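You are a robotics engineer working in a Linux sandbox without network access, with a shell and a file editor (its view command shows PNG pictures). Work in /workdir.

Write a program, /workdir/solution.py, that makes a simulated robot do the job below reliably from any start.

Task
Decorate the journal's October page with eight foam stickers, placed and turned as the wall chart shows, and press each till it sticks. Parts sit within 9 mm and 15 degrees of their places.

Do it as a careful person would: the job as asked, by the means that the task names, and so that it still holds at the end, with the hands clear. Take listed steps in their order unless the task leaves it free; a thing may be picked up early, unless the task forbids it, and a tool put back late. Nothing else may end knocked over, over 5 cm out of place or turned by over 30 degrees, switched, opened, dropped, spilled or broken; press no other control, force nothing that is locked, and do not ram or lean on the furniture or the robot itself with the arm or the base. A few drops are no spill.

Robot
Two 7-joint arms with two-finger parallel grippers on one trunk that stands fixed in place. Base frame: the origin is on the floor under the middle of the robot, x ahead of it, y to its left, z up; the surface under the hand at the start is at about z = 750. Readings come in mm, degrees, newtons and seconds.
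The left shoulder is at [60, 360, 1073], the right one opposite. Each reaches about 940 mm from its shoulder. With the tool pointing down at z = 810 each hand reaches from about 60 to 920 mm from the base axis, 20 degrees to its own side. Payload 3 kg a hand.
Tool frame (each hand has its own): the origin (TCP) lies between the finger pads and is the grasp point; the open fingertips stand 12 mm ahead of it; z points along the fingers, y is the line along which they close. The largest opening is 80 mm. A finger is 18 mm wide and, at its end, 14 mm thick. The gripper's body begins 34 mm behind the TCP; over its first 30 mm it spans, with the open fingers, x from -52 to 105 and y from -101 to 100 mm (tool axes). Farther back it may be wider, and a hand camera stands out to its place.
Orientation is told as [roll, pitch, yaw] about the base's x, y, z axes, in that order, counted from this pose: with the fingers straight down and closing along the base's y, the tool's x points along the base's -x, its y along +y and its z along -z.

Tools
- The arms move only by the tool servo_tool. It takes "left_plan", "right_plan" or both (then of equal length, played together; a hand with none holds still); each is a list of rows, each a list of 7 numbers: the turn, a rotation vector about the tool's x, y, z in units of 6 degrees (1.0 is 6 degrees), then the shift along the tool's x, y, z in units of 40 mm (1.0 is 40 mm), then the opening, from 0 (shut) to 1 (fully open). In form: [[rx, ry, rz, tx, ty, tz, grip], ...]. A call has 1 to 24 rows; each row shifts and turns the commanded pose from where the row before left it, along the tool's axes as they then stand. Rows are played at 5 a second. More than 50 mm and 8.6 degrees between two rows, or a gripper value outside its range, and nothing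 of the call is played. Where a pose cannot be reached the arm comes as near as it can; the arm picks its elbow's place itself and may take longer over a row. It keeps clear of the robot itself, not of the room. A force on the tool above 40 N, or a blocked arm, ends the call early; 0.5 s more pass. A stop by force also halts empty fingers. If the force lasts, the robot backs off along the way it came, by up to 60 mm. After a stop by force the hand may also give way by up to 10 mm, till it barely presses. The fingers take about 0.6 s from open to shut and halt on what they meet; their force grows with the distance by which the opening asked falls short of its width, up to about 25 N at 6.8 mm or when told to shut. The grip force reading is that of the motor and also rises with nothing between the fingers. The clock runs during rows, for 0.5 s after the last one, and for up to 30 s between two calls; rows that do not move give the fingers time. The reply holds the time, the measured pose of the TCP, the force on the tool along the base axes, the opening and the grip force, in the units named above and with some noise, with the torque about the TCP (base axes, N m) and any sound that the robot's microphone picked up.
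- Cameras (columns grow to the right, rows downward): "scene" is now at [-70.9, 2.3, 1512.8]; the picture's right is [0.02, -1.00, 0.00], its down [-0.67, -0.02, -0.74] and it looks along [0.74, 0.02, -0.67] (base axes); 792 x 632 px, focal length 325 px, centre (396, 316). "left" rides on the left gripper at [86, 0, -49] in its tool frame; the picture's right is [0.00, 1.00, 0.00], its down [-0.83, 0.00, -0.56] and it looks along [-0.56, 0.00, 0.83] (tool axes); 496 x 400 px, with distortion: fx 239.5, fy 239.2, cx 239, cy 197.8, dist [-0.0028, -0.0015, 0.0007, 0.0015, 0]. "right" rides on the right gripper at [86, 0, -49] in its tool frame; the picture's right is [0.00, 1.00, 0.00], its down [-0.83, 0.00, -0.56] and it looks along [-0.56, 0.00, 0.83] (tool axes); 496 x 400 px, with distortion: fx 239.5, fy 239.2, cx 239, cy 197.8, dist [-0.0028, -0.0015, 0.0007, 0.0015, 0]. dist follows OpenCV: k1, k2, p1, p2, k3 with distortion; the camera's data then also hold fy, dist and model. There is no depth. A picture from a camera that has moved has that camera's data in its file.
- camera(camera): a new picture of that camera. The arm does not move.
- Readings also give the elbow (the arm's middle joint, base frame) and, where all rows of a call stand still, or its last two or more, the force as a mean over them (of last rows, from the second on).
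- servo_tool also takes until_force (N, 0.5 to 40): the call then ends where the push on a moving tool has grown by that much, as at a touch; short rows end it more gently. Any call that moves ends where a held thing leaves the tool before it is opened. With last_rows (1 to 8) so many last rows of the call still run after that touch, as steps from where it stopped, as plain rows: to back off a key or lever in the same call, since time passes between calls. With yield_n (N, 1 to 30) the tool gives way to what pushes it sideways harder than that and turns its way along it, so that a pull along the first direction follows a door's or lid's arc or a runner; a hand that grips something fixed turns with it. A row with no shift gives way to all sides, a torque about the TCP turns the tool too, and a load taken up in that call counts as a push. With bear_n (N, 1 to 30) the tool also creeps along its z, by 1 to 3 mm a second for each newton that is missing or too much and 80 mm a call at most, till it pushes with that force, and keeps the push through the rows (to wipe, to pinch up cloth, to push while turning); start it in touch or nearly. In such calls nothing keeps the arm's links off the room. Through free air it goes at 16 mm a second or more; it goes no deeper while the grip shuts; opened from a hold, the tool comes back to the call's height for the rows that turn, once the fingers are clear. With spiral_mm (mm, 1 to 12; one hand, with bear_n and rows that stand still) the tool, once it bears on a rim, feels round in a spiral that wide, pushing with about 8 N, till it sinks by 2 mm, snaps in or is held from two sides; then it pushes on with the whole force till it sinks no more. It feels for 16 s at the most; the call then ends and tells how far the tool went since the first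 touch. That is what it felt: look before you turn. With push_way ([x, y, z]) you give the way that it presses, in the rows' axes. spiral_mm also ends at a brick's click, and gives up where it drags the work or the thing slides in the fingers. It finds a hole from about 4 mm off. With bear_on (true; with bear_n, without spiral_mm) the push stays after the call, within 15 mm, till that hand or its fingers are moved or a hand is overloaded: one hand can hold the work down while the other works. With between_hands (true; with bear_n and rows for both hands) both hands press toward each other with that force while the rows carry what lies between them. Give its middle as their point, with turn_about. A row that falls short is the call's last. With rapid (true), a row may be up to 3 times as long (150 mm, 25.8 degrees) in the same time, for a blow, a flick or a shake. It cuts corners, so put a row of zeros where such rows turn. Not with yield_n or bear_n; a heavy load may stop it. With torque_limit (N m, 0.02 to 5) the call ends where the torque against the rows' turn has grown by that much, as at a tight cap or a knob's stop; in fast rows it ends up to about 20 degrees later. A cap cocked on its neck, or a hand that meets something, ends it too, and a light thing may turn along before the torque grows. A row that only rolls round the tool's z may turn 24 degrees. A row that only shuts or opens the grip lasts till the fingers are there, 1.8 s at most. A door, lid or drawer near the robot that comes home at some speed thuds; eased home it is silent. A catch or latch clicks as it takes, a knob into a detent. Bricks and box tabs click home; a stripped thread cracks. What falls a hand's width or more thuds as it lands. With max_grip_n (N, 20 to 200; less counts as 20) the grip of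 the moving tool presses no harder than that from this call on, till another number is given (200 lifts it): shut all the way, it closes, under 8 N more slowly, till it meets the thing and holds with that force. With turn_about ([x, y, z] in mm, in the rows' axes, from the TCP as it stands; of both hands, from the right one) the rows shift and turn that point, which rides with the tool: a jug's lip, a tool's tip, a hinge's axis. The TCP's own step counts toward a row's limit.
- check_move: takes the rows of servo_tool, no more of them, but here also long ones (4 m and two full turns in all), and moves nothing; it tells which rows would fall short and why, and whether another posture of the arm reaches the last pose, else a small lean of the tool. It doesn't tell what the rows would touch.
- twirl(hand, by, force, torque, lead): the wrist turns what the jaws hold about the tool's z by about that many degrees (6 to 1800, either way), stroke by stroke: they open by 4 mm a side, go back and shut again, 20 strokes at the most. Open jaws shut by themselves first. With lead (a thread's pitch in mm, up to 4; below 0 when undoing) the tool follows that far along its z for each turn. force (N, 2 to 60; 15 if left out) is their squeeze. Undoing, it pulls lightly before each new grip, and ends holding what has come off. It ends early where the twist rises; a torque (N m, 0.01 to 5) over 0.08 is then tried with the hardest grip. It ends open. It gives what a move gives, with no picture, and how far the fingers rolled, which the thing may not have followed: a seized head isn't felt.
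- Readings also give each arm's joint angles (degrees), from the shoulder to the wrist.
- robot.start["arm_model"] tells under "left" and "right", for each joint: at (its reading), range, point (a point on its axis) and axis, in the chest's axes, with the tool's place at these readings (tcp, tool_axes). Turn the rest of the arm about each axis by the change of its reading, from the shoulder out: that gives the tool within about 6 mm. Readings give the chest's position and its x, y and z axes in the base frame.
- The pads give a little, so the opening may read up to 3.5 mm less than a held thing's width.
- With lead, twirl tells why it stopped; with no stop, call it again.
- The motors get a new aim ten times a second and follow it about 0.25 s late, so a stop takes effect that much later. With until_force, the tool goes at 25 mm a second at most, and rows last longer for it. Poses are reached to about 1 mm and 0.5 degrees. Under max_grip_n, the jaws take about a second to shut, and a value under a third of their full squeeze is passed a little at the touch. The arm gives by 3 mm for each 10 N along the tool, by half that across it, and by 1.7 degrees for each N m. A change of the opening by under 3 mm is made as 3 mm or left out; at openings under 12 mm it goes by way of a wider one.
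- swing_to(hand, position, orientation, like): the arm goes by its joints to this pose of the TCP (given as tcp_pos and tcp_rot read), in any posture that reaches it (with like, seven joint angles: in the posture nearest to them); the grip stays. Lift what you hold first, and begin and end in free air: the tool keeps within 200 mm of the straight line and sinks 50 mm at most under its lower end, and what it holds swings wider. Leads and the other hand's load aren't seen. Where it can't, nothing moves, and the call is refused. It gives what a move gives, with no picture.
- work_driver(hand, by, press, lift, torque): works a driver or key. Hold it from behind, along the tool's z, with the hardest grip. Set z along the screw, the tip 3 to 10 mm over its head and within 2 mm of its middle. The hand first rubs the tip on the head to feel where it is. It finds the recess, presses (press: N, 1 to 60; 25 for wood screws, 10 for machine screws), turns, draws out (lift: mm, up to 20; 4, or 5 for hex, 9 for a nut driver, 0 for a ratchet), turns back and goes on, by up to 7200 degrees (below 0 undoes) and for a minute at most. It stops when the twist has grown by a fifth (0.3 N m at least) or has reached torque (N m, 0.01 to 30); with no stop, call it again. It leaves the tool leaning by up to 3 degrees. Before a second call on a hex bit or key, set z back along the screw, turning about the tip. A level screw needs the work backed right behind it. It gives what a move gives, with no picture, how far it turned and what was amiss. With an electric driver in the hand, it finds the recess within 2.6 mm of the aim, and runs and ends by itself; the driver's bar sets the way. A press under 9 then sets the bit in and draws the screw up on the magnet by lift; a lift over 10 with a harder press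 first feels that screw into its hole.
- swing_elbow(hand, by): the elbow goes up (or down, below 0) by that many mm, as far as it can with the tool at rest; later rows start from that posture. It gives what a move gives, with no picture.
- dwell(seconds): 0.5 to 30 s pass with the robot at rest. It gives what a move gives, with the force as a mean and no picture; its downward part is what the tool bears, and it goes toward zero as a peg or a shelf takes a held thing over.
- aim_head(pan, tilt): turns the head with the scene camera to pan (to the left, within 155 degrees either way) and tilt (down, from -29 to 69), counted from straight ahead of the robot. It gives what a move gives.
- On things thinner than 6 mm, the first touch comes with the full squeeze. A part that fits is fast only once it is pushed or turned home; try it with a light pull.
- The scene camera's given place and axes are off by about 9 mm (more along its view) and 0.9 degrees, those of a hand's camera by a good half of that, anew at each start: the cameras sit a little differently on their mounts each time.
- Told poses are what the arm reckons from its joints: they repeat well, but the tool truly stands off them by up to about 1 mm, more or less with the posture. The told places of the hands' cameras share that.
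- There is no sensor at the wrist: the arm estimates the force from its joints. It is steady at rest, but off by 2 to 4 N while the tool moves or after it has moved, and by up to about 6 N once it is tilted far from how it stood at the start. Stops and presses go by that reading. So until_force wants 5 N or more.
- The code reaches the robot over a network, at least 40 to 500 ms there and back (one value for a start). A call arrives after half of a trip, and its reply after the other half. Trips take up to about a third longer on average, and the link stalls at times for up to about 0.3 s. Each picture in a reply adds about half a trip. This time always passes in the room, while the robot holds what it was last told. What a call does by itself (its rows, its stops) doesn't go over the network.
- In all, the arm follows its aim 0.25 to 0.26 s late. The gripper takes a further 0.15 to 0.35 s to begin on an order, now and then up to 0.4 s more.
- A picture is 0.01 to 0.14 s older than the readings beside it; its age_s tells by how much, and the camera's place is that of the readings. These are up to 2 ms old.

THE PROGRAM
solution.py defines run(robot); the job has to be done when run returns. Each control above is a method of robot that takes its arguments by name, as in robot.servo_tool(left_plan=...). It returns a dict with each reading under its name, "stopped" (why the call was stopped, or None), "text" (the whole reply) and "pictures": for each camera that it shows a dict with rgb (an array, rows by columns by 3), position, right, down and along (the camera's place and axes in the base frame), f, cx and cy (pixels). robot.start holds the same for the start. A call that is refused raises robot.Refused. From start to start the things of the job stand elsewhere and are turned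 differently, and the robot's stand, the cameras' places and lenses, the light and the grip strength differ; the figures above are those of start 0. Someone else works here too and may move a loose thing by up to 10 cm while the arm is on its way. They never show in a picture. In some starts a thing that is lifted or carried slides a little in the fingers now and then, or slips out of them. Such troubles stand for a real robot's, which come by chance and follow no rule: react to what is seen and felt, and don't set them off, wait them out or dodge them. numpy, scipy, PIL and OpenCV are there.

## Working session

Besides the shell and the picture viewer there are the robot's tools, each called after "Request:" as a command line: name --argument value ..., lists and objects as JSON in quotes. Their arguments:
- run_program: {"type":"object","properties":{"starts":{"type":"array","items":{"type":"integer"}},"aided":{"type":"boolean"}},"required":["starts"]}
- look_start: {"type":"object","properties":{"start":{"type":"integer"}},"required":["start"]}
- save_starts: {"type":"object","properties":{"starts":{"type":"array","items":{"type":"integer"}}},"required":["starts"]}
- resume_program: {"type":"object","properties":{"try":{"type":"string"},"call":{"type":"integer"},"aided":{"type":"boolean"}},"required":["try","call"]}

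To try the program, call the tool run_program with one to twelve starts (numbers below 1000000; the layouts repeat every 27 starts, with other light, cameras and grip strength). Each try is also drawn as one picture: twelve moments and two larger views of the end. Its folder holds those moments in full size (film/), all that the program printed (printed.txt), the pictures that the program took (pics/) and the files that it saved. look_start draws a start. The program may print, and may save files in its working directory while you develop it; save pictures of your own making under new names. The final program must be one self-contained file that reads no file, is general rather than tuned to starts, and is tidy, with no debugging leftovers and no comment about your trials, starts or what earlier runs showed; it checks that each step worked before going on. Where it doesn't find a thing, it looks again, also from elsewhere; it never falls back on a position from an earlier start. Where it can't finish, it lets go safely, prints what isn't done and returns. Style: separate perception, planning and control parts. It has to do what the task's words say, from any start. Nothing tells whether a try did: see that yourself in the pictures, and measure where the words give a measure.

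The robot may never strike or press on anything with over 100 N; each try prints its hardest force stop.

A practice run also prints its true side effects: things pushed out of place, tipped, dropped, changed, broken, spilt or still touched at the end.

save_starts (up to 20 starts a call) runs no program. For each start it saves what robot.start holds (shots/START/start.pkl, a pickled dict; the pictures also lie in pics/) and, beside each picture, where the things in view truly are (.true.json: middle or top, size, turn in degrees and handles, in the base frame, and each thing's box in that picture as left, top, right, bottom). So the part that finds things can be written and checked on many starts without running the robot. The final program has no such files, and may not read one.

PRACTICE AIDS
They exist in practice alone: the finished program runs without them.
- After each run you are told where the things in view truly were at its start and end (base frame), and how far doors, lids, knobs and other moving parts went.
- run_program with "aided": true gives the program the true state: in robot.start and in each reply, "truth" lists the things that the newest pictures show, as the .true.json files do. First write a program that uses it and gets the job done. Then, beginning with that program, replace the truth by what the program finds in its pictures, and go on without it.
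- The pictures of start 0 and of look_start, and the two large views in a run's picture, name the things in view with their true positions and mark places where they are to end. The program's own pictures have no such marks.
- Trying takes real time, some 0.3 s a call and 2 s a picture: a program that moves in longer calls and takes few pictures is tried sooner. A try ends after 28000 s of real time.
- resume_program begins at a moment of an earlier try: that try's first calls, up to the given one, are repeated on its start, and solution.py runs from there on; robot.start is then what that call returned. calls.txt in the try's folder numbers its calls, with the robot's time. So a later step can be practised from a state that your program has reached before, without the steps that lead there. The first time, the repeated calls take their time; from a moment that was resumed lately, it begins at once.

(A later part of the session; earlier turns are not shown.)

```bash
cd /workdir && sed -n 140,432p parts/p8_job.py
```

```text
    points = middle + offsets[np.argsort(np.linalg.norm(offsets, axis=1), kind="stable")]
    return [point for point in points if 270 < point[0] < 950 and abs(point[1]) < 500]


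class Job:
    def __init__(self, robot):
        self.arms = {hand: Arm(robot, hand) for hand in HANDS}
        self.working = None
        self.desk = self.lettering = None
        self.stickers = []
        self.penalties = defaultdict(float)    # sticker's side -> added costs of its grips
        self.lost = set()      # stickers whose place and height must be found anew
        self.ways = {}         # sticker -> points that it was carried over, the last first
        self.moves, self.nudges, self.vain_hunts = Counter(), Counter(), Counter()
        self.placed, self.pressed = set(), set()
        self.troubles = {}

    # --- moving ---

    def go(self, arm, pose, pace=40.0):
        arm.follow(plan_route(arm.hand, arm.pose, pose, self.desk.obstacles, arm.holding), pace)

    def travel(self, hand, pose):
        """Take an empty hand to a pose, with the other one out of the way."""
        arm = self.arms[hand]
        if self.working != hand or arm.winding > MOST_WINDING:
            self.park()
        self.working = hand
        try:
            self.go(arm, pose)
        except OutOfReach:
            self.park()
            self.working = hand
            self.go(arm, pose)
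        return arm

    def park(self):
        """Take the working hand aside, and unwind its arm there."""
        arm = self.arms.get(self.working)
        if arm is None:
            return
        try:
            self.go(arm, PARKED[arm.hand])
        except OutOfReach:
            if np.linalg.norm(arm.pose[:3] - PARKED[arm.hand][:3]) > 100.0:
                raise
        if arm.winding > 30.0 or np.linalg.norm(arm.pose - PARKED[arm.hand]) > 5.0:
            arm.unwind(PARKED[arm.hand], PARKED_JOINTS)
        self.working = None

    def with_change_of_arm(self, hand, cost):
        return cost + (0.0 if hand == self.working else 0.7)

    def overview(self, point, z, distance, frames=1):
        """A steep view of a point of the desk by the better placed arm; None if out of reach."""
        plans = {hand: plan_view(hand, np.r_[point, z], distance, self.desk.obstacles, arm.pose)
                 for hand, arm in self.arms.items()}
        hand = min(HANDS, key=lambda hand: self.with_change_of_arm(hand, plans[hand][0]))
        cost, pose = plans[hand]
        if not np.isfinite(cost):
            return None
        self.arms[hand].set_opening(FULL_OPENING)
        try:
            return self.travel(hand, pose).look(frames)
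        except OutOfReach:
            return None

    # --- getting ready ---

    def face_wall(self, arm):
        """Yield views of the wall ahead from several places."""
        side = np.sign(SHOULDER[arm.hand][1])
        for x, y, z in ((680, 250, 1100), (680, 80, 1100), (640, 420, 1100), (600, 200, 1220),
                        (660, 330, 1040), (620, 130, 1040), (600, 500, 1160)):
            arm.follow([np.array([x, side * y, z, 0.0, CAMERA_SLANT - 90.0])])
            yield arm.look()

    def calibrate(self, arm):
        """Measure how the camera sits, from views that show each pad against the bare wall."""
        arm.set_opening(FULL_OPENING)
        marks = {}
        for view in self.face_wall(arm):
            marks = {side: pad_marks(view, side) or marks.get(side) for side in (-1, 1)}
            mount = measure_mount(view, marks) if all(marks.values()) else None
            if mount is not None:
                arm.mount = mount
                return
        raise Failure(f"the {arm.hand} camera doesn't show the finger pads")

    def study_chart(self, arm):
        """Find the chart, judge its distance from two views, and read it from close by."""
        for far in self.face_wall(arm):
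            far_corners = find_chart_frame(far)
            if far_corners is None:
                continue
            closer = 70.0 * unit(far.rays(far_corners).mean(0))
            arm.follow([raised(arm.pose + np.r_[closer, 0, 0], 20.0)])
            near = arm.look()
            near_corners = find_chart_frame(near)
            if near_corners is None:
                continue
            frame = triangulate([far, near], [far_corners, near_corners])
            distance = max(np.ptp(frame[:, 2]) * near.lens[1, 1] / 250.0, 220.0)
            for farther, aside in ((1.0, 0.0), (1.1, 50.0), (1.25, -50.0)):
                eye = frame.mean(0) + [-farther * distance, aside, 0.23 * farther * distance]
                pose = np.r_[eye - arm.axes @ CAMERA_AT, arm.pose[3:]]
                if np.isfinite(reach_costs(arm.hand, pose[None])[0]):
                    arm.follow([pose])
                    view = arm.look(frames=4)
                    corners = find_chart_frame(view)
                    chart = None if corners is None else read_chart(view, corners)
                    if chart:
                        return chart
        return None

    def scan(self, arm, point):
        """A view of the desk around a point from well above, and the stereo points in it."""
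        middle = aimed_poses(np.r_[point, TABLE_Z], 390.0, [0.0], [10.0])[0]
        views = []
        for step in ((0, 0), (0, 40), (-40, 0), (0, -40), (40, 0)):
            arm.follow([middle + np.r_[step, 0, 0, 0]])
            views.append(arm.look())
        return views[0], stereo_points(views)

    def prepare(self):
        for arm in self.arms.values():
            arm.follow([raised(arm.pose, max(1050.0 - arm.pose[2], 0.0)), PARKED[arm.hand]])
        chart, scans = None, []
        for hand, point in (("left", (640, 180)), ("right", (700, -120))):
            arm = self.arms[hand]
            self.calibrate(arm)
            chart = chart or self.study_chart(arm)
            scans.append(self.scan(arm, point))
            arm.follow([PARKED[hand]])
        if not chart:
            raise Failure("the wall chart couldn't be read")
        self.stickers, self.lettering = chart
        views, points = zip(*scans)
        ahead = views[0].on_level([views[0].lens[:2, 2]], PAGE_Z)[0]
        self.desk = Desk(Obstacles(np.concatenate(points)), Place(*ahead, PAGE_Z, 0.0))
        if not self.note_page(views[0], reach=220.0):
            self.see_page()
        self.find_rack(views[::-1])

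    def stickers_around(self, point):
        """The places of the stickers that lie at the rails' height around a point."""
        places = {}
        for distance in (240.0, 290.0, 200.0):
            view = self.overview(point, RAIL_Z, distance)
            for sticker in self.stickers if view else ():
                seen = sticker.pattern.search(view, Place(*point, RAIL_Z + THICKNESS, 0.0), 140)
                if seen and seen.score > sticker.pattern.sure_score:
                    places[sticker] = seen.place
            if len(places) in (0, STICKER_COUNT):
                break
            point = np.mean([place.xy for place in places.values()], 0)
        return places

    def find_rack(self, views):
        """Note where the stickers lie on the first green thing that carries most of them."""
        middle = np.mean([view.eye[:2] for view in views], 0)
        others = (self.overview(point, RAIL_Z, 330.0) for point in places_to_look(middle))
        for view in filter(None, chain(views, others)):
            for patch in green_patches(view):
                places = self.stickers_around(patch)
                if len(places) > STICKER_COUNT // 2:
                    self.desk.rack = Rack(places)
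                    self.lost = set(self.stickers) - set(places)
                    self.desk.places = places | dict.fromkeys(self.lost, self.desk.rack.place)
                    return
        raise Failure("the rack with the stickers wasn't found")

    # --- looking ---

    def note_page(self, view, reach=130.0):
        page = self.desk.page
        seen = (self.lettering.search(view, page, 15, 8) if reach < 200 else None) \
            or self.lettering.search(view, page, reach, 45)
        if seen:
            self.desk.page_moved_to(seen.place)
        return bool(seen)

    def see_page(self):
        """Measure the page's place; returns a view of the whole page."""
        for point in places_to_look(self.desk.page.xy):
            view = self.overview(point, PAGE_Z, 240.0)
            if view and self.note_page(view):
                if np.linalg.norm(self.desk.page.xy - point) < 25:
                    return view
                return self.see_page()
        raise Failure("the October page wasn't found")

    def note_rack(self, view, rack):
        """Look for the untouched stickers on a rack at this place, and follow it if they show."""
        homes = self.desk.rack.homes
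        found = {sticker: sticker.pattern.search(view, rack.carrying(home), 20, 30)
                 for sticker, home in homes.items()}
        seen = {sticker: sighting.place for sticker, sighting in found.items() if sighting}
        if len(seen) > len(homes) / 2:
            self.desk.rack_moved(seen)

    def locate(self, sticker):
        """Measure a sticker's place, and that of the page or rack that it lies on."""
        desk = self.desk
        if desk.on_page(desk.places[sticker], margin=10.0):
            view = self.see_page()
        else:
            view = self.overview(desk.places[sticker].xy, desk.places[sticker].z, 220.0)
            if view:
                self.note_rack(view, desk.rack.place)
        expected, pattern, seen = desk.places[sticker], sticker.pattern, None
        if view and sticker not in self.lost:
            seen = pattern.search(view, expected, 10, 30)
        if seen and seen.score < pattern.clear_score:
            view = self.overview(expected.xy, expected.z, 170.0)
            seen = clearest(seen, view and pattern.search(view, expected, 10, 30))
        if seen:
            desk.places[sticker] = seen.place
        else:
            self.find_again(sticker)
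        return desk.places[sticker]

    def find_again(self, sticker):
        """Find a lost sticker; if it moved along with the rack, follow the rack too."""
        desk = self.desk
        self.lost.add(sticker)
        place, view, near_views = self.hunt(sticker)
        self.lost.discard(sticker)
        home = desk.rack.homes.get(sticker)
        if home and place.z > RAIL_Z and place.lean < LEAST_LEAN:
            self.note_rack(view, place.carrying(Place(0, 0, 0, 0).relative_to(home)))
        desk.places[sticker] = desk.settled(sticker, place)
        desk.note_litter(near_views, place.xy, 80.0)
        if home and not within(place.offset_from(desk.rack.place.carrying(home)), (4.0, 8.0)):
            del desk.rack.homes[sticker]

    def hunt(self, sticker):
        """Look for a sticker along its last way and all around; returns its place and views."""
        desk, last = self.desk, self.desk.places[sticker].xy
        if self.vain_hunts[sticker] >= MOST_VAIN_HUNTS:
            raise Impasse("it wasn't found")
        way, visited = [*self.ways.get(sticker, []), last], []
        if self.vain_hunts[sticker] >= 2 and any(desk.rack.covers(point, 20.0) for point in way):
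            self.sweep_rack(sticker)
        for point in chain(way, [desk.rack.place.xy, desk.page.xy], places_to_look(last)):
            # The sticker sheets beyond the journal show the same pictures.
            if desk.beyond_spine(point) or any(
                    np.linalg.norm(point - other) < 80 for other in visited):
                continue
            visited.append(point)
            view = self.overview(point, PAGE_Z, 260.0 - 30.0 * self.vain_hunts[sticker], frames=2)
            if view is None:
                continue
            planes = [Place(*point, z + THICKNESS, 0.0) for z in desk.grounds(point, 120.0)]
            if np.linalg.norm(point - desk.rack.place.xy) < 130:
                planes += desk.rack.slopes()
            for side in (sticker.face, sticker.back):
                for rough in side.pattern.likely_places(view, planes, 120):
                    # The print on the facing page has outlines like those of the blank backs.
                    doubtful = side is sticker.back and desk.beyond_spine(rough.xy)
                    if doubtful and not self.vain_hunts[sticker]:
                        continue
                    place, near_views = self.confirm(side.pattern, rough)
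                    if place:
                        sticker.up, self.vain_hunts[sticker] = side, 0
                        return place, view, near_views
        self.vain_hunts[sticker] += 1
        raise Impasse("it wasn't found")

    def confirm(self, pattern, rough):
        """A sticker's place, height and lean, None if it isn't there; and the near views of it."""
        first = self.overview(rough.xy, np.clip(rough.z, TABLE_Z, RAIL_Z), 180.0, frames=2)
        if not (first and pattern.search(first, rough, 30, 30, leniency=0.1)):
            return None, []
        arm = self.arms[self.working]
        poses = arm.pose + np.outer([40.0, -40.0], np.r_[heading(arm.pose[3] + 90.0), 0, 0, 0])
        self.go(arm, poses[pose_costs(arm.hand, poses, self.desk.obstacles).argmin()])
        faces = np.add(self.desk.grounds(rough.xy, 30.0), THICKNESS)
        views = [first, arm.look(frames=2)]
        return pattern.place_in_space(views, rough, faces), views

    def last_look(self, arm, sticker, limits):
        """From just above a sticker, measure its place once more."""
        expected, hover = self.desk.places[sticker], arm.pose
        seen = sticker.pattern.search(arm.look(), expected, 12, 30)
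        if not seen or seen.score < sticker.pattern.clear_score:
            self.go(arm, way_up(arm.hand, hover, 50.0, self.desk.obstacles)[0])
            seen = clearest(seen, sticker.pattern.search(arm.look(), expected, 12, 30))
            self.go(arm, hover)
        if not (seen and within(seen.place.offset_from(expected), limits)):
            self.lost.add(sticker)
            raise Failure("it wasn't where it had been seen")
        return seen.place
```

```bash
cd /workdir && sed -n 462,590p parts/p8_job.py; echo ......; sed -n 644,800p parts/p8_job.py
```

```text
        return move

    def discourage(self, side, grip, by):
        """Make like grips less welcome, should the sticker need moving again."""
        grips = grip_contacts(side)
        alike = np.abs(wrapped(2 * (grips.yaw - grip.yaw))) < 20
        self.penalties[side] += by * alike * (1 + 0.5 * (grips.tilt == grip.tilt))

    def transfer(self, sticker, most_cost):
        """Move a sticker to its goal, face up, or to a place from which that can be done."""
        desk, grips = self.desk, self.grips_on(sticker.up)
        if not desk.goal_is_free(sticker):
            raise Impasse("another sticker lies in its place")
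        grips.span += 0.1 * desk.places[sticker].lean
        at_source = {hand: self.with_change_of_arm(hand, self.taking_costs(hand, sticker, grips))
                     .min(0) for hand in HANDS}
        least_cost = min(np.min(grips.cost + costs) for costs in at_source.values())
        if desk.places[sticker].lean and least_cost > AWKWARD_COST:
            if np.isfinite(most_cost):
                raise Impasse("it leans where the fingers can't take it well")
            if self.nudge(sticker):
                return
        (_, hand, grip), rest = self.plan_move(sticker, grips, at_source, most_cost)
        if on_rail(desk.places[sticker]) and not (grip.depth or self.arms[hand].touches):
            self.feel_page(hand, sticker)
        self.moves[sticker] += 1
        self.discourage(sticker.up, grip, 0.4)
        self.ways.pop(sticker, None)
        self.pressed.clear()    # the fingers may brush any of them loose
        try:
            arm = self.pick(hand, sticker, grip)
        except Failure:
            self.discourage(sticker.up, grip, 1.2)
            raise
        arm.trail = [arm.pose]
        try:
            arm.follow([raised(arm.pose, 12.0 + grip.depth)], pace=4.0)
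            if sticker.up is sticker.back and not rest:
                arm, grip, rest = self.hand_over(arm, sticker, grip)
            self.lay(arm, sticker, grip, rest.relative_to(desk.page) if rest else sticker.goal)
        except Failure:
            desk.places[sticker] = Place(*arm.pose[:2], TABLE_Z + THICKNESS, 0.0)
            self.ways[sticker] = subdivided([*arm.trail, arm.pose], 20.0, 360.0)[::-1, :2]
            raise

    def feel_page(self, hand, sticker):
        """Touch the page at a free place, so that the hand can then skim closely over a rail."""
        for rest in self.desk.resting_places(sticker, self.lettering):
            pose = within_twist(hand, raised(np.r_[rest[:4], 0.0], TIP_REACH - THICKNESS))
            if approach_costs(hand, pose[None], self.desk.obstacles)[0] < 1.0:
                arm = self.travel(hand, hover_over(hand, pose, self.desk.obstacles))
                arm.set_opening(15.0)
                arm.set_down(pose)
                arm.follow([raised(pose, 20.0)])
                return

    def sweep(self, hand, poses):
        """Lower the shut fingertips at the first of a row of poses, and draw them to the last."""
        arm = self.travel(hand, hover_over(hand, poses[0], self.desk.obstacles))
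        arm.set_opening(0.0)
        if not arm.feel_down(raised(poses[0], arm.touch_height), 28.0):
            arm.shift((poses[-1] - poses[0])[:3], 5.0, until_force=8.0)
        self.let_go()

    def sweep_rack(self, sticker):
        """Sweep the channels between the rails: a sticker on edge shows once it is toppled."""
        for lane in self.desk.rack.lanes():
            hand, poses = plan_sweep(lane, self.desk.around(sticker))
            if len(poses) > 1:
                self.sweep(hand, poses)

    def nudge(self, sticker):
        """Push a leaning sticker so that it may come to lie flat; returns if there was room."""
        desk, place = self.desk, self.desk.places[sticker]
        push = self.nudges[sticker] < MOST_NUDGES and plan_nudge(
            sticker, place, desk.grounds(place.xy, 30.0), desk.around(sticker))
        if push:
            self.nudges[sticker] += 1
            self.lost.add(sticker)
            self.pressed.clear()
            self.sweep(*push)
        return bool(push)

    def pick(self, hand, sticker, grip):
        desk = self.desk
        best = self.taking_costs(hand, sticker, alone(grip)).argmin()
        pose = contact_poses(hand, grip, desk.gripping_places(sticker)[best])
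        arm = self.travel(hand, hover_over(hand, pose, desk.obstacles))
        arm.set_opening(grip.span + 2 * PICK_PLAY)
        if desk.in_plain_view(desk.places[sticker]):
            desk.places[sticker] = self.last_look(arm, sticker, (7.0, 12.0))
            pose = contact_poses(hand, grip, desk.places[sticker])
        # From here on, a step that goes wrong may leave the sticker anywhere.
        desk.rack.homes.pop(sticker, None)
        self.lost.add(sticker)
        place = desk.places[sticker]
        if on_rail(place):
            arm.feel_down(raised(pose, arm.touch_height - (grip.depth or -0.7)), 11.0)
        else:
            arm.set_down(pose, 4.0 if desk.on_page(place) and not place.lean else 28.0)
        if arm.pose[2] - tip_depth(grip.tilt) - arm.touch_height > place.z - 1.5:
            raise Failure("a finger came down on something")
        if not arm.grip(grip.width, SQUASH if grip.depth else 0.75 * SQUASH):
            raise Failure("the fingers didn't get hold of it")
        return arm

    def carry(self, arm, pose):
        """Take a held sticker to a pose."""
        if arm.holding:
            self.go(arm, pose, pace=25.0)
        if not arm.holding:
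            raise Failure("it slipped out of the fingers")

    def grip_as_held(self, arm, sticker, grip):
        """The grip as the camera shows it now; as it was, if the sticker doesn't show clearly."""
        hand = hand_place(arm.pose)
        turn = hand.turn - grip.yaw
        expected = Place(*(hand.xy - turned([grip.x, grip.y], turn)),
                         hand.z - tip_depth(grip.tilt) + THICKNESS + grip.depth, turn)
        seen = grip.tilt > -15 and sticker.pattern.search(
            arm.look(), expected, 10, 36, arm.squash(grip))
        if not seen:
            return grip
        held, relative = grip.copy(), hand.relative_to(seen.place)
        held.x, held.y, held.yaw = relative.x, relative.y, relative.turn
        return held

    def hand_over(self, giver, sticker, given):
        """Turn a held sticker over by upturning the hand, and take it with the other hand.
......

    def lay(self, arm, sticker, grip, end_on_page):
        """Carry a held sticker to a place on the page, and let go of it there."""
        desk, hand = self.desk, arm.hand
        planned = desk.page.carrying(end_on_page)
        laying = contact_poses(hand, grip, planned)
        for distance in (115.0, 200.0):
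            cost, pose = plan_view(hand, np.r_[desk.page.xy, PAGE_Z], distance, desk.obstacles,
                                   laying, steadiness=3.0)
            if np.isfinite(cost):
                self.carry(arm, pose)
                if self.note_page(arm.look()):
                    break
        around, grips, end = desk.around(sticker), alone(grip), desk.page.carrying(end_on_page)
        if not within(end.offset_from(planned), (4.0, 2.0)):
            end = next((end for end in (end, *desk.resting_places(sticker, self.lettering))
                        if laying_costs(hand, grips, end, around)[0] < CLEAR_COST), None)
            if end is None:
                raise Failure("there is no place to lay it with this grip")
        self.carry(arm, raised(contact_poses(hand, grip, end), 15.0))
        held = self.grip_as_held(arm, sticker, grip)
        if np.isfinite(pose_costs(hand, contact_poses(hand, held, end)[None], desk.obstacles)[0]):
            grip = held
        pose = contact_poses(hand, grip, end)
        lift = LIFTS[release_costs(grips, pose[None], around).argmin()]
        if lift:
            arm.feel_down(raised(pose, arm.touch_height + lift), 4.0)
        else:
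            arm.set_down(pose)
        arm.set_opening(grip.span + 2 * RELEASE_PLAY)
        desk.places[sticker] = end
        self.lost.discard(sticker)
        arm.follow([raised(arm.pose, 10.0)], pace=5.0)
        arm.set_opening(arm.asked_opening + 12.0)    # in case it still hangs on a pad
        arm.follow([raised(arm.pose, 12.0)], pace=12.0)

    def press(self, sticker):
        """Press a sticker onto the page with the shut fingertips."""
        place, contacts, costs = self.desk.places[sticker], press_contacts(), {}
        for hand, arm in self.arms.items():
            poses = raised(contact_poses(hand, contacts, place), THICKNESS)
            costs[hand] = (self.with_change_of_arm(hand, contacts.cost)
                           + approach_costs(hand, poses, self.desk.obstacles)
                           + 0.002 * np.abs(poses[:, 3] - arm.pose[3]))
        cost, hand, contact = cheapest(costs, contacts)
        if not np.isfinite(cost):
            raise Failure("the fingers can't get at it")
        pose = contact_poses(hand, contact, place)
        arm = self.travel(hand, hover_over(hand, pose, self.desk.obstacles))
        place = self.last_look(arm, sticker, (6.0, 10.0))
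        arm.set_opening(0.0)
        top = raised(contact_poses(hand, contact, place), THICKNESS)
        if arm.press_down(top, PRESS_FORCE, PRESS_SECONDS) < 0.8 * PRESS_FORCE:
            raise Failure("it wasn't pressed hard enough")

    # --- the steps of the job ---

    def offset(self, sticker):
        """How far a sticker is from its goal, by what was last seen."""
        return self.desk.places[sticker].offset_from(self.desk.page.carrying(sticker.goal))

    def lies_at_goal(self, sticker, limits):
        flat = sticker.up is sticker.face and not self.desk.places[sticker].lean
        return flat and within(self.offset(sticker), limits)

    def give_up_step(self, sticker, failure):
        self.troubles[sticker] = str(failure)
        self.let_go()

    def bring_to_goal(self, sticker, most_cost):
        """Look and move a sticker in turn, until it is seen to lie at its goal."""
        for moves_left in range(MOVES_IN_A_ROW, -1, -1):
            try:
                self.locate(sticker)
                limits = CLOSE_ENOUGH if self.moves[sticker] < 3 else GOOD_ENOUGH
                if self.lies_at_goal(sticker, limits):
                    self.placed.add(sticker)
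                    return
                if not moves_left or self.moves[sticker] >= MOST_MOVES:
                    raise Impasse("it couldn't be brought to its place")
                self.transfer(sticker, most_cost)
            except Failure as failure:
                self.give_up_step(sticker, failure)
                if isinstance(failure, Impasse):
                    return

    def fasten(self, sticker):
        """Press a sticker if it lies right; after a press that didn't work, look and press anew."""
        for attempt in range(3):
            try:
                if attempt:
                    self.locate(sticker)
                if self.lies_at_goal(sticker, TOLERANCE):
                    self.press(sticker)
                    self.pressed.add(sticker)
                return
            except Failure as failure:
                self.give_up_step(sticker, failure)

    def inspect(self):
        """Look at the page, and strike off the stickers that aren't at their goals any more."""
        for sticker in self.stickers:
            if sticker not in self.placed | self.pressed:
                continue
            try:
                self.locate(sticker)
                if not self.lies_at_goal(sticker, np.add(GOOD_ENOUGH, 1.0)):
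                    self.placed.discard(sticker)
                if not self.lies_at_goal(sticker, TOLERANCE):
                    raise Failure("it was shifted from its place")
            except Failure as failure:
                self.troubles[sticker] = str(failure)
                self.placed.discard(sticker)
                self.pressed.discard(sticker)

    def decorate(self):
        for _ in range(ROUNDS):
            for most_cost, sticker in product((CLEAR_COST, CLEAR_COST, np.inf), self.stickers):
                if sticker not in self.placed:
                    self.bring_to_goal(sticker, most_cost)
            for sticker in self.stickers:
                if sticker not in self.pressed | self.lost:
                    self.fasten(sticker)
            self.inspect()
            if len(self.placed & self.pressed) == len(self.stickers):
                return

    def let_go(self):
        """Free the working hand: set down what it holds, and lift it off the desk."""
        arm = self.arms.get(self.working)
        if arm is None:
            return
        if arm.holding:
            arm.shift(DOWN * (arm.pose[2] - TABLE_Z), 3.0, rest=0, until_force=6.0)
            arm.shift(-DOWN, 1.0)
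        if arm.asked_opening > 0.0:
            arm.set_opening(max(arm.asked_opening, arm.opening) + SQUASH + 2 * RELEASE_PLAY)
        arm.shift(-DOWN * max(CARRY_Z - arm.pose[2], 0.0), 10.0)

    def withdraw(self):
        self.let_go()
        self.park()

    def report(self):
        for sticker in self.stickers:
            if sticker in self.pressed:
                distance, turn = self.offset(sticker)
                print(f"Done: {sticker.name}, off by {distance:.1f} mm and {turn:.0f} degrees.")
            else:
                trouble = self.troubles.get(sticker, "it wasn't placed and pressed")
                print(f"Not done: {sticker.name}: {trouble}.")


def run(robot):
    job = Job(robot)
    try:
        job.prepare()
```

Request:
run_program --starts '[5000,5001,5002,5003,5004,5005,5006,5007,5008,5009,5010,5011]' --aided false

```text
start 5000: the program ran to its end; ended at 927 s after 511 calls; force stops 0; side effects: none; picture: runs/052_start5000/film.png
truly, at the start (base frame, mm): foam ice cream sticker middle [818.0, -172.0, 780.0], turned -90.0 degrees; foam donut sticker middle [690.0, -116.0, 780.0], turned -90.0 degrees; foam ice lolly sticker middle [750.0, -116.0, 780.0], turned -90.0 degrees; foam macaron sticker middle [818.0, -116.0, 780.0], turned -90.0 degrees; foam cupcake sticker middle [690.0, -228.0, 780.0], turned -90.0 degrees; foam cheesecake sticker middle [750.0, -172.0, 780.0], turned -90.0 degrees; foam chocolate cake sticker middle [750.0, -228.0, 780.0], turned -90.0 degrees; foam strawberry sticker middle [690.0, -172.0, 780.0], turned -90.0 degrees; grey fineliner cap middle [704.0, 47.0, 879.0], turned 170.0 degrees; pink highlighter cap middle [675.0, 35.0, 866.0], turned 77.0 degrees;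 magenta gel pen cap middle [658.0, 3.0, 885.0], turned 67.0 degrees; mint highlighter cap middle [728.0, 25.0, 866.0], turned 119.0 degrees; black fineliner cap middle [669.0, -21.0, 879.0], turned 64.0 degrees; thermal printer power switch middle [625.0, -399.0, 805.0], slid to 0.0 (shut 0.0, open 10.0); grey fineliner middle [703.0, 38.0, 824.0], turned 170.0 degrees; print key middle [627.0, -380.0, 802.0], slid to -0.0 (shut 0.0, open 2.0)
truly, at the end (base frame, mm): foam ice cream sticker middle [680.0, 168.0, 759.0], turned -79.0 degrees; foam donut sticker middle [690.0, 123.0, 759.0], turned -87.0 degrees; foam ice lolly sticker middle [682.0, 82.0, 759.0], turned -112.0 degrees; foam macaron sticker middle [617.0, 81.0, 759.0], turned -91.0 degrees; foam cupcake sticker middle [530.0, 175.0, 759.0], turned -69.0 degrees; foam cheesecake sticker middle [525.0, 130.0, 759.0], turned -88.0 degrees; foam chocolate cake sticker middle [532.0, 83.0, 759.0], turned -111.0 degrees; foam strawberry sticker middle [577.0, 180.0, 759.0], turned -89.0 degrees; star sticker sheet middle [600.0, 590.0, 750.0], turned -97.0 degrees; washi tape roll middle [535.0, 518.0, 757.0], turned -20.0 degrees; thermal printer power switch middle [625.0, -399.0, 805.0], slid to 0.0 (shut 0.0, open 10.0); cupcake sticker middle [558.0, 448.0, 762.0], turned -94.0 degrees; print key middle [627.0, -380.0, 802.0], slid to -0.0 (shut 0.0, open 2.0); donut sticker middle [606.0, 441.0, 759.0], turned -94.0 degrees; washi tape roll middle [715.0, 585.0, 757.0], turned -90.0 degrees; chocolate cake sticker middle [646.0, 440.0, 757.0], turned -94.0 degrees
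truly, parts that move: thermal printer power switch slides from 0 (shut) to 10 (open) mm: 0 at the start, 0 to 0 on the way, 0 at the end; print key slides from 0 (shut) to 2 (open) mm: -0 at the start, -0 to -0 on the way, -0 at the end; thermal printer design dial turns from -45 (shut) to 45 (open) degrees: -0 at the start, -0 to -0 on the way, -0 at the end; thermal printer lid turns from 0 (shut) to 105 (open) degrees: -0 at the start, -0 to -0 on the way, -0 at the end; tracker page fold turns from 0 (shut) to 60 (open) degrees: -0.6 at the start, -0.7 to -0.6 on the way, -0.7 at the end; tracker page fold turns from 0 (shut) to 60 (open) degrees: 0 at the start, 0 to 0 on the way, -0 at the end; tracker page fold turns from 0 (shut) to 60 (open) degrees: 0 at the start, 0 to 0.9 on the way, 0.2 at the end; october page turns from 0 (shut) to 178 (open) degrees: -0 at the start, -0 to -0 on the way, -0 at the end
Done: the sticker for 28 mm from the page's left and 30 mm from its top, off by 0.8 mm and 0 degrees.
Done: the sticker for 76 mm from the page's left and 24 mm from its top, off by 1.4 mm and 2 degrees.
Done: the sticker for 120 mm from the page's left and 33 mm from its top, off by 0.8 mm and 3 degrees.
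Done: the sticker for 119 mm from the page's left and 99 mm from its top, off by 1.3 mm and 1 degrees.
Done: the sticker for 19 mm from the page's left and 135 mm from its top, off by 0.8 mm and 0 degrees.
Done: the sticker for 23 mm from the page's left and 183 mm from its top, off by 0.6 mm and 0 degrees.
Done: the sticker for 68 mm from the page's left and 185 mm from its top, off by 2.0 mm and 1 degrees.
Done: the sticker for 117 mm from the page's left and 180 mm from its top, off by 1.4 mm and 0 degrees.

start 5001: the program ran to its end; ended at 1051 s after 528 calls; force stops 0; side effects: none; picture: runs/052_start5001/film.png
truly, at the start (base frame, mm): foam ice cream sticker middle [851.0, -66.0, 780.0], turned -83.0 degrees; foam donut sticker middle [716.0, -27.0, 780.0], turned -83.0 degrees; foam ice lolly sticker middle [776.0, -20.0, 780.0], turned -83.0 degrees; foam macaron sticker middle [843.0, -11.0, 780.0], turned -83.0 degrees; foam cupcake sticker middle [731.0, -138.0, 780.0], turned -83.0 degrees; foam cheesecake sticker middle [783.0, -75.0, 780.0], turned -83.0 degrees; foam chocolate cake sticker middle [790.0, -131.0, 780.0], turned -83.0 degrees; foam strawberry sticker middle [723.0, -83.0, 780.0], turned -83.0 degrees; magenta gel pen cap middle [658.0, 103.0, 885.0], turned 67.0 degrees; pink highlighter cap middle [675.0, 135.0, 866.0], turned 77.0 degrees; black fineliner cap middle [669.0, 79.0, 879.0], turned 64.0 degrees; grey fineliner cap middle [704.0, 147.0, 879.0], turned 170.0 degrees; blue fineliner cap middle [693.0, 68.0, 879.0], turned 82.0 degrees; magenta gel pen middle [668.0, 104.0, 827.0], turned 67.0 degrees; mint highlighter cap middle [728.0, 125.0, 866.0], turned 119.0 degrees; pink highlighter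 middle [680.0, 128.0, 818.0], turned 77.0 degrees
truly, at the end (base frame, mm): foam ice cream sticker middle [681.0, 267.0, 759.0], turned -80.0 degrees; foam donut sticker middle [689.0, 223.0, 759.0], turned -84.0 degrees; foam ice lolly sticker middle [682.0, 183.0, 759.0], turned -112.0 degrees; foam macaron sticker middle [615.0, 180.0, 759.0], turned -90.0 degrees; foam cupcake sticker middle [531.0, 274.0, 759.0], turned -69.0 degrees; foam cheesecake sticker middle [525.0, 231.0, 759.0], turned -87.0 degrees; foam chocolate cake sticker middle [531.0, 184.0, 759.0], turned -109.0 degrees; foam strawberry sticker middle [574.0, 278.0, 759.0], turned -91.0 degrees; cupcake sticker middle [558.0, 548.0, 762.0], turned -94.0 degrees; donut sticker middle [606.0, 541.0, 759.0], turned -94.0 degrees; cheesecake sticker middle [557.0, 518.0, 762.0], turned -94.0 degrees; washi tape roll middle [535.0, 618.0, 757.0], turned -20.0 degrees; chocolate cake sticker middle [646.0, 540.0, 757.0], turned -94.0 degrees; sticker pack middle [633.0, 509.0, 757.0], turned -94.0 degrees; sticker book cover middle [570.0, 495.0, 757.0], turned to -0.0 degrees (shut 0.0, open 175.0); macaron sticker middle [562.0, 479.0, 761.0], turned -91.0 degrees
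truly, parts that move: sticker sheet fold turns from 0 (shut) to 70 (open) degrees: 0 at the start, 0 to 0 on the way, 0 at the end; sticker pack end flap turns from 0 (shut) to 178 (open) degrees: -0 at the start, -0 to -0 on the way, -0 at the end; sticker sheet fold turns from 0 (shut) to 70 (open) degrees: -0 at the start, -0 to -0 on the way, -0 at the end; thermal printer power switch slides from 0 (shut) to 10 (open) mm: 0 at the start, 0 to 0 on the way, 0 at the end; sticker sheet fold turns from 0 (shut) to 70 (open) degrees: 0 at the start, 0 to 0 on the way, 0 at the end; thermal printer design dial turns from -45 (shut) to 45 (open) degrees: -0 at the start, -0 to -0 on the way, -0 at the end; october page turns from 0 (shut) to 178 (open) degrees: -0 at the start, -0 to -0 on the way, -0 at the end; tracker page turns from 0 (shut) to 124 (open) degrees: -0.3 at the start, -1.3 to -0.3 on the way, -1.3 at the end
Done: the sticker for 28 mm from the page's left and 30 mm from its top, off by 2.8 mm and 0 degrees.
Done: the sticker for 77 mm from the page's left and 24 mm from its top, off by 1.2 mm and 6 degrees.
Done: the sticker for 120 mm from the page's left and 33 mm from its top, off by 2.1 mm and 2 degrees.
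Done: the sticker for 119 mm from the page's left and 99 mm from its top, off by 1.1 mm and 0 degrees.
Done: the sticker for 19 mm from the page's left and 136 mm from its top, off by 3.4 mm and 2 degrees.
Done: the sticker for 23 mm from the page's left and 183 mm from its top, off by 1.0 mm and 0 degrees.
Done: the sticker for 68 mm from the page's left and 185 mm from its top, off by 1.8 mm and 2 degrees.
Done: the sticker for 117 mm from the page's left and 180 mm from its top, off by 1.9 mm and 1 degrees.

start 5002: the program ran to its end; ended at 899 s after 459 calls; force stops 0; side effects: none; picture: runs/052_start5002/film.png
truly, at the start (base frame, mm): foam ice cream sticker middle [857.0, -121.0, 780.0], turned -88.0 degrees; foam donut sticker middle [726.0, -71.0, 780.0], turned -88.0 degrees; foam ice lolly sticker middle [786.0, -68.0, 780.0], turned -88.0 degrees; foam macaron sticker middle [854.0, -65.0, 780.0], turned -88.0 degrees; foam cupcake sticker middle [731.0, -183.0, 780.0], turned -88.0 degrees; foam cheesecake sticker middle [789.0, -124.0, 780.0], turned -88.0 degrees; foam chocolate cake sticker middle [791.0, -180.0, 780.0], turned -88.0 degrees; foam strawberry sticker middle [729.0, -127.0, 780.0], turned -88.0 degrees; magenta gel pen cap middle [658.0, 53.0, 885.0], turned 67.0 degrees; pink highlighter cap middle [675.0, 85.0, 866.0], turned 77.0 degrees; grey fineliner cap middle [704.0, 97.0, 879.0], turned 170.0 degrees; thermal printer design dial middle [629.0, -302.0, 807.0], turned to -0.0 degrees (shut -45.0, open 45.0); black fineliner cap middle [669.0, 29.0, 879.0], turned 64.0 degrees; print key middle [627.0, -330.0, 802.0], slid to -0.0 (shut 0.0, open 2.0); thermal printer power switch middle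 [625.0, -349.0, 805.0], slid to 0.0 (shut 0.0, open 10.0); striped planet sticker middle [521.0, 279.0, 766.0], turned -90.0 degrees
truly, at the end (base frame, mm): foam ice cream sticker middle [680.0, 220.0, 759.0], turned -80.0 degrees; foam donut sticker middle [689.0, 175.0, 759.0], turned -89.0 degrees; foam ice lolly sticker middle [681.0, 134.0, 759.0], turned -115.0 degrees; foam macaron sticker middle [617.0, 130.0, 759.0], turned -90.0 degrees; foam cupcake sticker middle [530.0, 225.0, 759.0], turned -71.0 degrees; foam cheesecake sticker middle [527.0, 180.0, 759.0], turned -88.0 degrees; foam chocolate cake sticker middle [532.0, 132.0, 759.0], turned -111.0 degrees; foam strawberry sticker middle [578.0, 230.0, 759.0], turned -89.0 degrees; washi tape roll middle [535.0, 568.0, 757.0], turned -20.0 degrees; cupcake sticker middle [558.0, 498.0, 762.0], turned -94.0 degrees; donut sticker middle [606.0, 491.0, 759.0], turned -94.0 degrees; orange star sticker middle [561.0, 628.0, 750.0], turned -97.0 degrees; cheesecake sticker middle [557.0, 468.0, 762.0], turned -94.0 degrees; star sticker sheet middle [600.0, 640.0, 750.0], turned -97.0 degrees; sticker pack end flap middle [535.0, 466.0, 764.0], turned to -0.0 degrees (shut 0.0, open 178.0); sticker sheet fold middle [572.0, 463.0, 761.0], turned to 0.0 degrees (shut 0.0, open 70.0)
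truly, parts that move: thermal printer design dial turns from -45 (shut) to 45 (open) degrees: -0 at the start, -0 to -0 on the way, -0 at the end; print key slides from 0 (shut) to 2 (open) mm: -0 at the start, -0 to -0 on the way, -0 at the end; thermal printer power switch slides from 0 (shut) to 10 (open) mm: 0 at the start, 0 to 0 on the way, 0 at the end; sticker sheet fold turns from 0 (shut) to 70 (open) degrees: 0 at the start, 0 to 0 on the way, 0 at the end; thermal printer lid turns from 0 (shut) to 105 (open) degrees: -0 at the start, -0 to -0 on the way, -0 at the end; october page turns from 0 (shut) to 178 (open) degrees: -0 at the start, -0 to -0 on the way, -0 at the end; tracker page turns from 0 (shut) to 124 (open) degrees: -0.3 at the start, -1.2 to -0.3 on the way, -1.2 at the end; tracker page fold turns from 0 (shut) to 60 (open) degrees: 0 at the start, 0 to 0 on the way, 0 at the end
Done: the sticker for 28 mm from the page's left and 30 mm from its top, off by 0.8 mm and 0 degrees.
Done: the sticker for 77 mm from the page's left and 24 mm from its top, off by 1.3 mm and 0 degrees.
Done: the sticker for 120 mm from the page's left and 33 mm from its top, off by 1.8 mm and 6 degrees.
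Done: the sticker for 119 mm from the page's left and 99 mm from its top, off by 1.3 mm and 0 degrees.
Done: the sticker for 19 mm from the page's left and 136 mm from its top, off by 0.9 mm and 0 degrees.
Done: the sticker for 23 mm from the page's left and 183 mm from its top, off by 1.4 mm and 2 degrees.
Done: the sticker for 68 mm from the page's left and 185 mm from its top, off by 0.9 mm and 2 degrees.
Done: the sticker for 117 mm from the page's left and 180 mm from its top, off by 2.5 mm and 1 degrees.

start 5003: the program ran to its end; ended at 848 s after 443 calls; force stops 0; side effects: none; picture: runs/052_start5003/film.png
truly, at the start (base frame, mm): foam ice cream sticker middle [813.0, -56.0, 780.0], turned -93.0 degrees; foam donut sticker middle [687.0, 6.0, 780.0], turned -93.0 degrees; foam ice lolly sticker middle [747.0, 3.0, 780.0], turned -93.0 degrees; foam macaron sticker middle [815.0, 0.0, 780.0], turned -93.0 degrees; foam cupcake sticker middle [682.0, -106.0, 780.0], turned -93.0 degrees; foam cheesecake sticker middle [745.0, -53.0, 780.0], turned -93.0 degrees; foam chocolate cake sticker middle [742.0, -109.0, 780.0], turned -93.0 degrees; foam strawberry sticker middle [685.0, -50.0, 780.0], turned -93.0 degrees; magenta gel pen cap middle [658.0, 153.0, 885.0], turned 67.0 degrees; black fineliner cap middle [669.0, 129.0, 879.0], turned 64.0 degrees; pink highlighter cap middle [675.0, 185.0, 866.0], turned 77.0 degrees; thermal printer design dial middle [629.0, -202.0, 807.0], turned to -0.0 degrees (shut -45.0, open 45.0); blue fineliner cap middle [693.0, 118.0, 879.0], turned 82.0 degrees; print key middle [627.0, -230.0, 802.0], slid to -0.0 (shut 0.0, open 2.0); thermal printer power switch middle [625.0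, -249.0, 805.0], slid to 0.0 (shut 0.0, open 10.0); grey fineliner cap middle [704.0, 197.0, 879.0], turned 170.0 degrees
truly, at the end (base frame, mm): foam ice cream sticker middle [678.0, 321.0, 759.0], turned -79.0 degrees; foam donut sticker middle [687.0, 274.0, 759.0], turned -92.0 degrees; foam ice lolly sticker middle [681.0, 233.0, 759.0], turned -112.0 degrees; foam macaron sticker middle [614.0, 230.0, 759.0], turned -87.0 degrees; foam cupcake sticker middle [528.0, 324.0, 759.0], turned -69.0 degrees; foam cheesecake sticker middle [524.0, 281.0, 759.0], turned -90.0 degrees; foam chocolate cake sticker middle [530.0, 232.0, 759.0], turned -112.0 degrees; foam strawberry sticker middle [575.0, 332.0, 759.0], turned -90.0 degrees; cheesecake sticker middle [557.0, 568.0, 762.0], turned -94.0 degrees; sticker sheet fold middle [572.0, 563.0, 761.0], turned to 0.0 degrees (shut 0.0, open 70.0); cupcake sticker middle [558.0, 598.0, 762.0], turned -94.0 degrees; donut sticker middle [606.0, 591.0, 759.0], turned -94.0 degrees; macaron sticker middle [563.0, 529.0, 761.0], turned -91.0 degrees; clear sticker sheet middle [618.0, 560.0, 758.0], turned -94.0 degrees; sticker book cover middle [570.0, 545.0, 757.0], turned to -0.0 degrees (shut 0.0, open 175.0); ice cream sticker middle [617.0, 536.0, 758.0], turned -94.0 degrees
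truly, parts that move: thermal printer design dial turns from -45 (shut) to 45 (open) degrees: -0 at the start, -0 to -0 on the way, -0 at the end; print key slides from 0 (shut) to 2 (open) mm: -0 at the start, -0 to -0 on the way, -0 at the end; thermal printer power switch slides from 0 (shut) to 10 (open) mm: 0 at the start, 0 to 0 on the way, 0 at the end; sticker sheet fold turns from 0 (shut) to 70 (open) degrees: 0 at the start, 0 to 0 on the way, 0 at the end; sticker pack end flap turns from 0 (shut) to 178 (open) degrees: -0 at the start, -0 to -0 on the way, -0 at the end; sticker sheet fold turns from 0 (shut) to 70 (open) degrees: -0 at the start, -0 to -0 on the way, -0 at the end; sticker sheet fold turns from 0 (shut) to 70 (open) degrees: 0 at the start, 0 to 0 on the way, 0 at the end; sticker book cover turns from 0 (shut) to 175 (open) degrees: -0 at the start, -0 to -0 on the way, -0 at the end
Done: the sticker for 28 mm from the page's left and 30 mm from its top, off by 1.6 mm and 0 degrees.
Done: the sticker for 77 mm from the page's left and 24 mm from its top, off by 0.4 mm and 3 degrees.
Done: the sticker for 120 mm from the page's left and 33 mm from its top, off by 1.7 mm and 2 degrees.
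Done: the sticker for 119 mm from the page's left and 99 mm from its top, off by 1.7 mm and 2 degrees.
Done: the sticker for 19 mm from the page's left and 136 mm from its top, off by 1.5 mm and 0 degrees.
Done: the sticker for 23 mm from the page's left and 183 mm from its top, off by 2.0 mm and 1 degrees.
Done: the sticker for 68 mm from the page's left and 185 mm from its top, off by 1.1 mm and 0 degrees.
Done: the sticker for 117 mm from the page's left and 180 mm from its top, off by 3.2 mm and 2 degrees.

start 5004: the program ran to its end; ended at 1071 s after 490 calls; force stops 0; side effects: none; picture: runs/052_start5004/film.png
truly, at the start (base frame, mm): foam ice cream sticker middle [833.0, -56.0, 780.0], turned -71.0 degrees; foam donut sticker middle [694.0, -44.0, 780.0], turned -71.0 degrees; foam ice lolly sticker middle [750.0, -25.0, 780.0], turned -71.0 degrees; foam macaron sticker middle [815.0, -3.0, 780.0], turned -71.0 degrees; foam cupcake sticker middle [729.0, -150.0, 780.0], turned -71.0 degrees; foam cheesecake sticker middle [768.0, -78.0, 780.0], turned -71.0 degrees; foam chocolate cake sticker middle [786.0, -131.0, 780.0], turned -71.0 degrees; foam strawberry sticker middle [712.0, -97.0, 780.0], turned -71.0 degrees; magenta gel pen cap middle [658.0, 103.0, 885.0], turned 67.0 degrees; grey fineliner cap middle [704.0, 147.0, 879.0], turned 170.0 degrees; pink highlighter cap middle [675.0, 135.0, 866.0], turned 77.0 degrees; black fineliner cap middle [669.0, 79.0, 879.0], turned 64.0 degrees; blue fineliner cap middle [693.0, 68.0, 879.0], turned 82.0 degrees; thermal printer design dial middle [629.0, -252.0, 807.0], turned to -0.0 degrees (shut -45.0, open 45.0); mint highlighter cap middle [728.0, 125.0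, 866.0], turned 119.0 degrees; print key middle [627.0, -280.0, 802.0], slid to -0.0 (shut 0.0, open 2.0)
truly, at the end (base frame, mm): foam ice cream sticker middle [679.0, 271.0, 759.0], turned -80.0 degrees; foam donut sticker middle [690.0, 221.0, 759.0], turned -93.0 degrees; foam ice lolly sticker middle [682.0, 182.0, 759.0], turned -112.0 degrees; foam macaron sticker middle [614.0, 180.0, 759.0], turned -89.0 degrees; foam cupcake sticker middle [528.0, 274.0, 759.0], turned -69.0 degrees; foam cheesecake sticker middle [526.0, 231.0, 759.0], turned -88.0 degrees; foam chocolate cake sticker middle [532.0, 185.0, 759.0], turned -109.0 degrees; foam strawberry sticker middle [576.0, 278.0, 759.0], turned -90.0 degrees; cupcake sticker middle [558.0, 548.0, 762.0], turned -94.0 degrees; donut sticker middle [606.0, 541.0, 759.0], turned -94.0 degrees; clear sticker sheet middle [618.0, 510.0, 758.0], turned -94.0 degrees; washi tape roll middle [535.0, 618.0, 757.0], turned -20.0 degrees; sticker pack middle [633.0, 509.0, 757.0], turned -94.0 degrees; sticker book cover middle [570.0, 495.0, 757.0], turned to -0.0 degrees (shut 0.0, open 175.0); macaron sticker middle [563.0, 479.0, 761.0], turned -91.0 degrees; ice cream sticker middle [617.0, 486.0, 758.0], turned -94.0 degrees
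truly, parts that move: thermal printer design dial turns from -45 (shut) to 45 (open) degrees: -0 at the start, -0 to -0 on the way, -0 at the end; print key slides from 0 (shut) to 2 (open) mm: -0 at the start, -0 to -0 on the way, -0 at the end; thermal printer power switch slides from 0 (shut) to 10 (open) mm: 0 at the start, 0 to 0 on the way, 0 at the end; thermal printer lid turns from 0 (shut) to 105 (open) degrees: -0 at the start, -0 to -0 on the way, -0 at the end; sticker sheet fold turns from 0 (shut) to 70 (open) degrees: 0 at the start, 0 to 0 on the way, 0 at the end; sticker sheet fold turns from 0 (shut) to 70 (open) degrees: 0 at the start, 0 to 0 on the way, 0 at the end; sticker pack end flap turns from 0 (shut) to 178 (open) degrees: -0 at the start, -0 to -0 on the way, -0 at the end; sticker sheet fold turns from 0 (shut) to 70 (open) degrees: -0 at the start, -0 to -0 on the way, -0 at the end
Done: the sticker for 28 mm from the page's left and 30 mm from its top, off by 1.5 mm and 0 degrees.
Done: the sticker for 77 mm from the page's left and 24 mm from its top, off by 2.5 mm and 4 degrees.
Done: the sticker for 120 mm from the page's left and 33 mm from its top, off by 1.0 mm and 2 degrees.
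Done: the sticker for 119 mm from the page's left and 99 mm from its top, off by 0.7 mm and 0 degrees.
Done: the sticker for 19 mm from the page's left and 136 mm from its top, off by 2.4 mm and 1 degrees.
Done: the sticker for 23 mm from the page's left and 183 mm from its top, off by 2.3 mm and 0 degrees.
Done: the sticker for 68 mm from the page's left and 185 mm from its top, off by 1.7 mm and 0 degrees.
Done: the sticker for 117 mm from the page's left and 180 mm from its top, off by 1.9 mm and 1 degrees.

start 5005: the program ran to its end; ended at 865 s after 435 calls; force stops 0; side effects: none; picture: runs/052_start5005/film.png
truly, at the start (base frame, mm): foam ice cream sticker middle [828.0, 9.0, 780.0], turned -96.0 degrees; foam donut sticker middle [706.0, 78.0, 780.0], turned -96.0 degrees; foam ice lolly sticker middle [766.0, 72.0, 780.0], turned -96.0 degrees; foam macaron sticker middle [834.0, 65.0, 780.0], turned -96.0 degrees; foam cupcake sticker middle [695.0, -33.0, 780.0], turned -96.0 degrees; foam cheesecake sticker middle [760.0, 16.0, 780.0], turned -96.0 degrees; foam chocolate cake sticker middle [754.0, -39.0, 780.0], turned -96.0 degrees; foam strawberry sticker middle [701.0, 23.0, 780.0], turned -96.0 degrees; thermal printer power switch middle [625.0, -199.0, 805.0], slid to 0.0 (shut 0.0, open 10.0); print key middle [627.0, -180.0, 802.0], slid to -0.0 (shut 0.0, open 2.0); thermal printer design dial middle [629.0, -152.0, 807.0], turned to -0.0 degrees (shut -45.0, open 45.0); thermal printer lid middle [699.0, -180.0, 805.0], turned to -0.0 degrees (shut 0.0, open 105.0); magenta gel pen cap middle [658.0, 203.0, 885.0], turned 67.0 degrees; thermal printer middle [642.0, -180.0, 778.0], turned -90.0 degrees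; pink highlighter cap middle [675.0, 235.0, 866.0], turned 77.0 degrees; grey fineliner cap middle [704.0, 247.0, 879.0], turned 170.0 degrees
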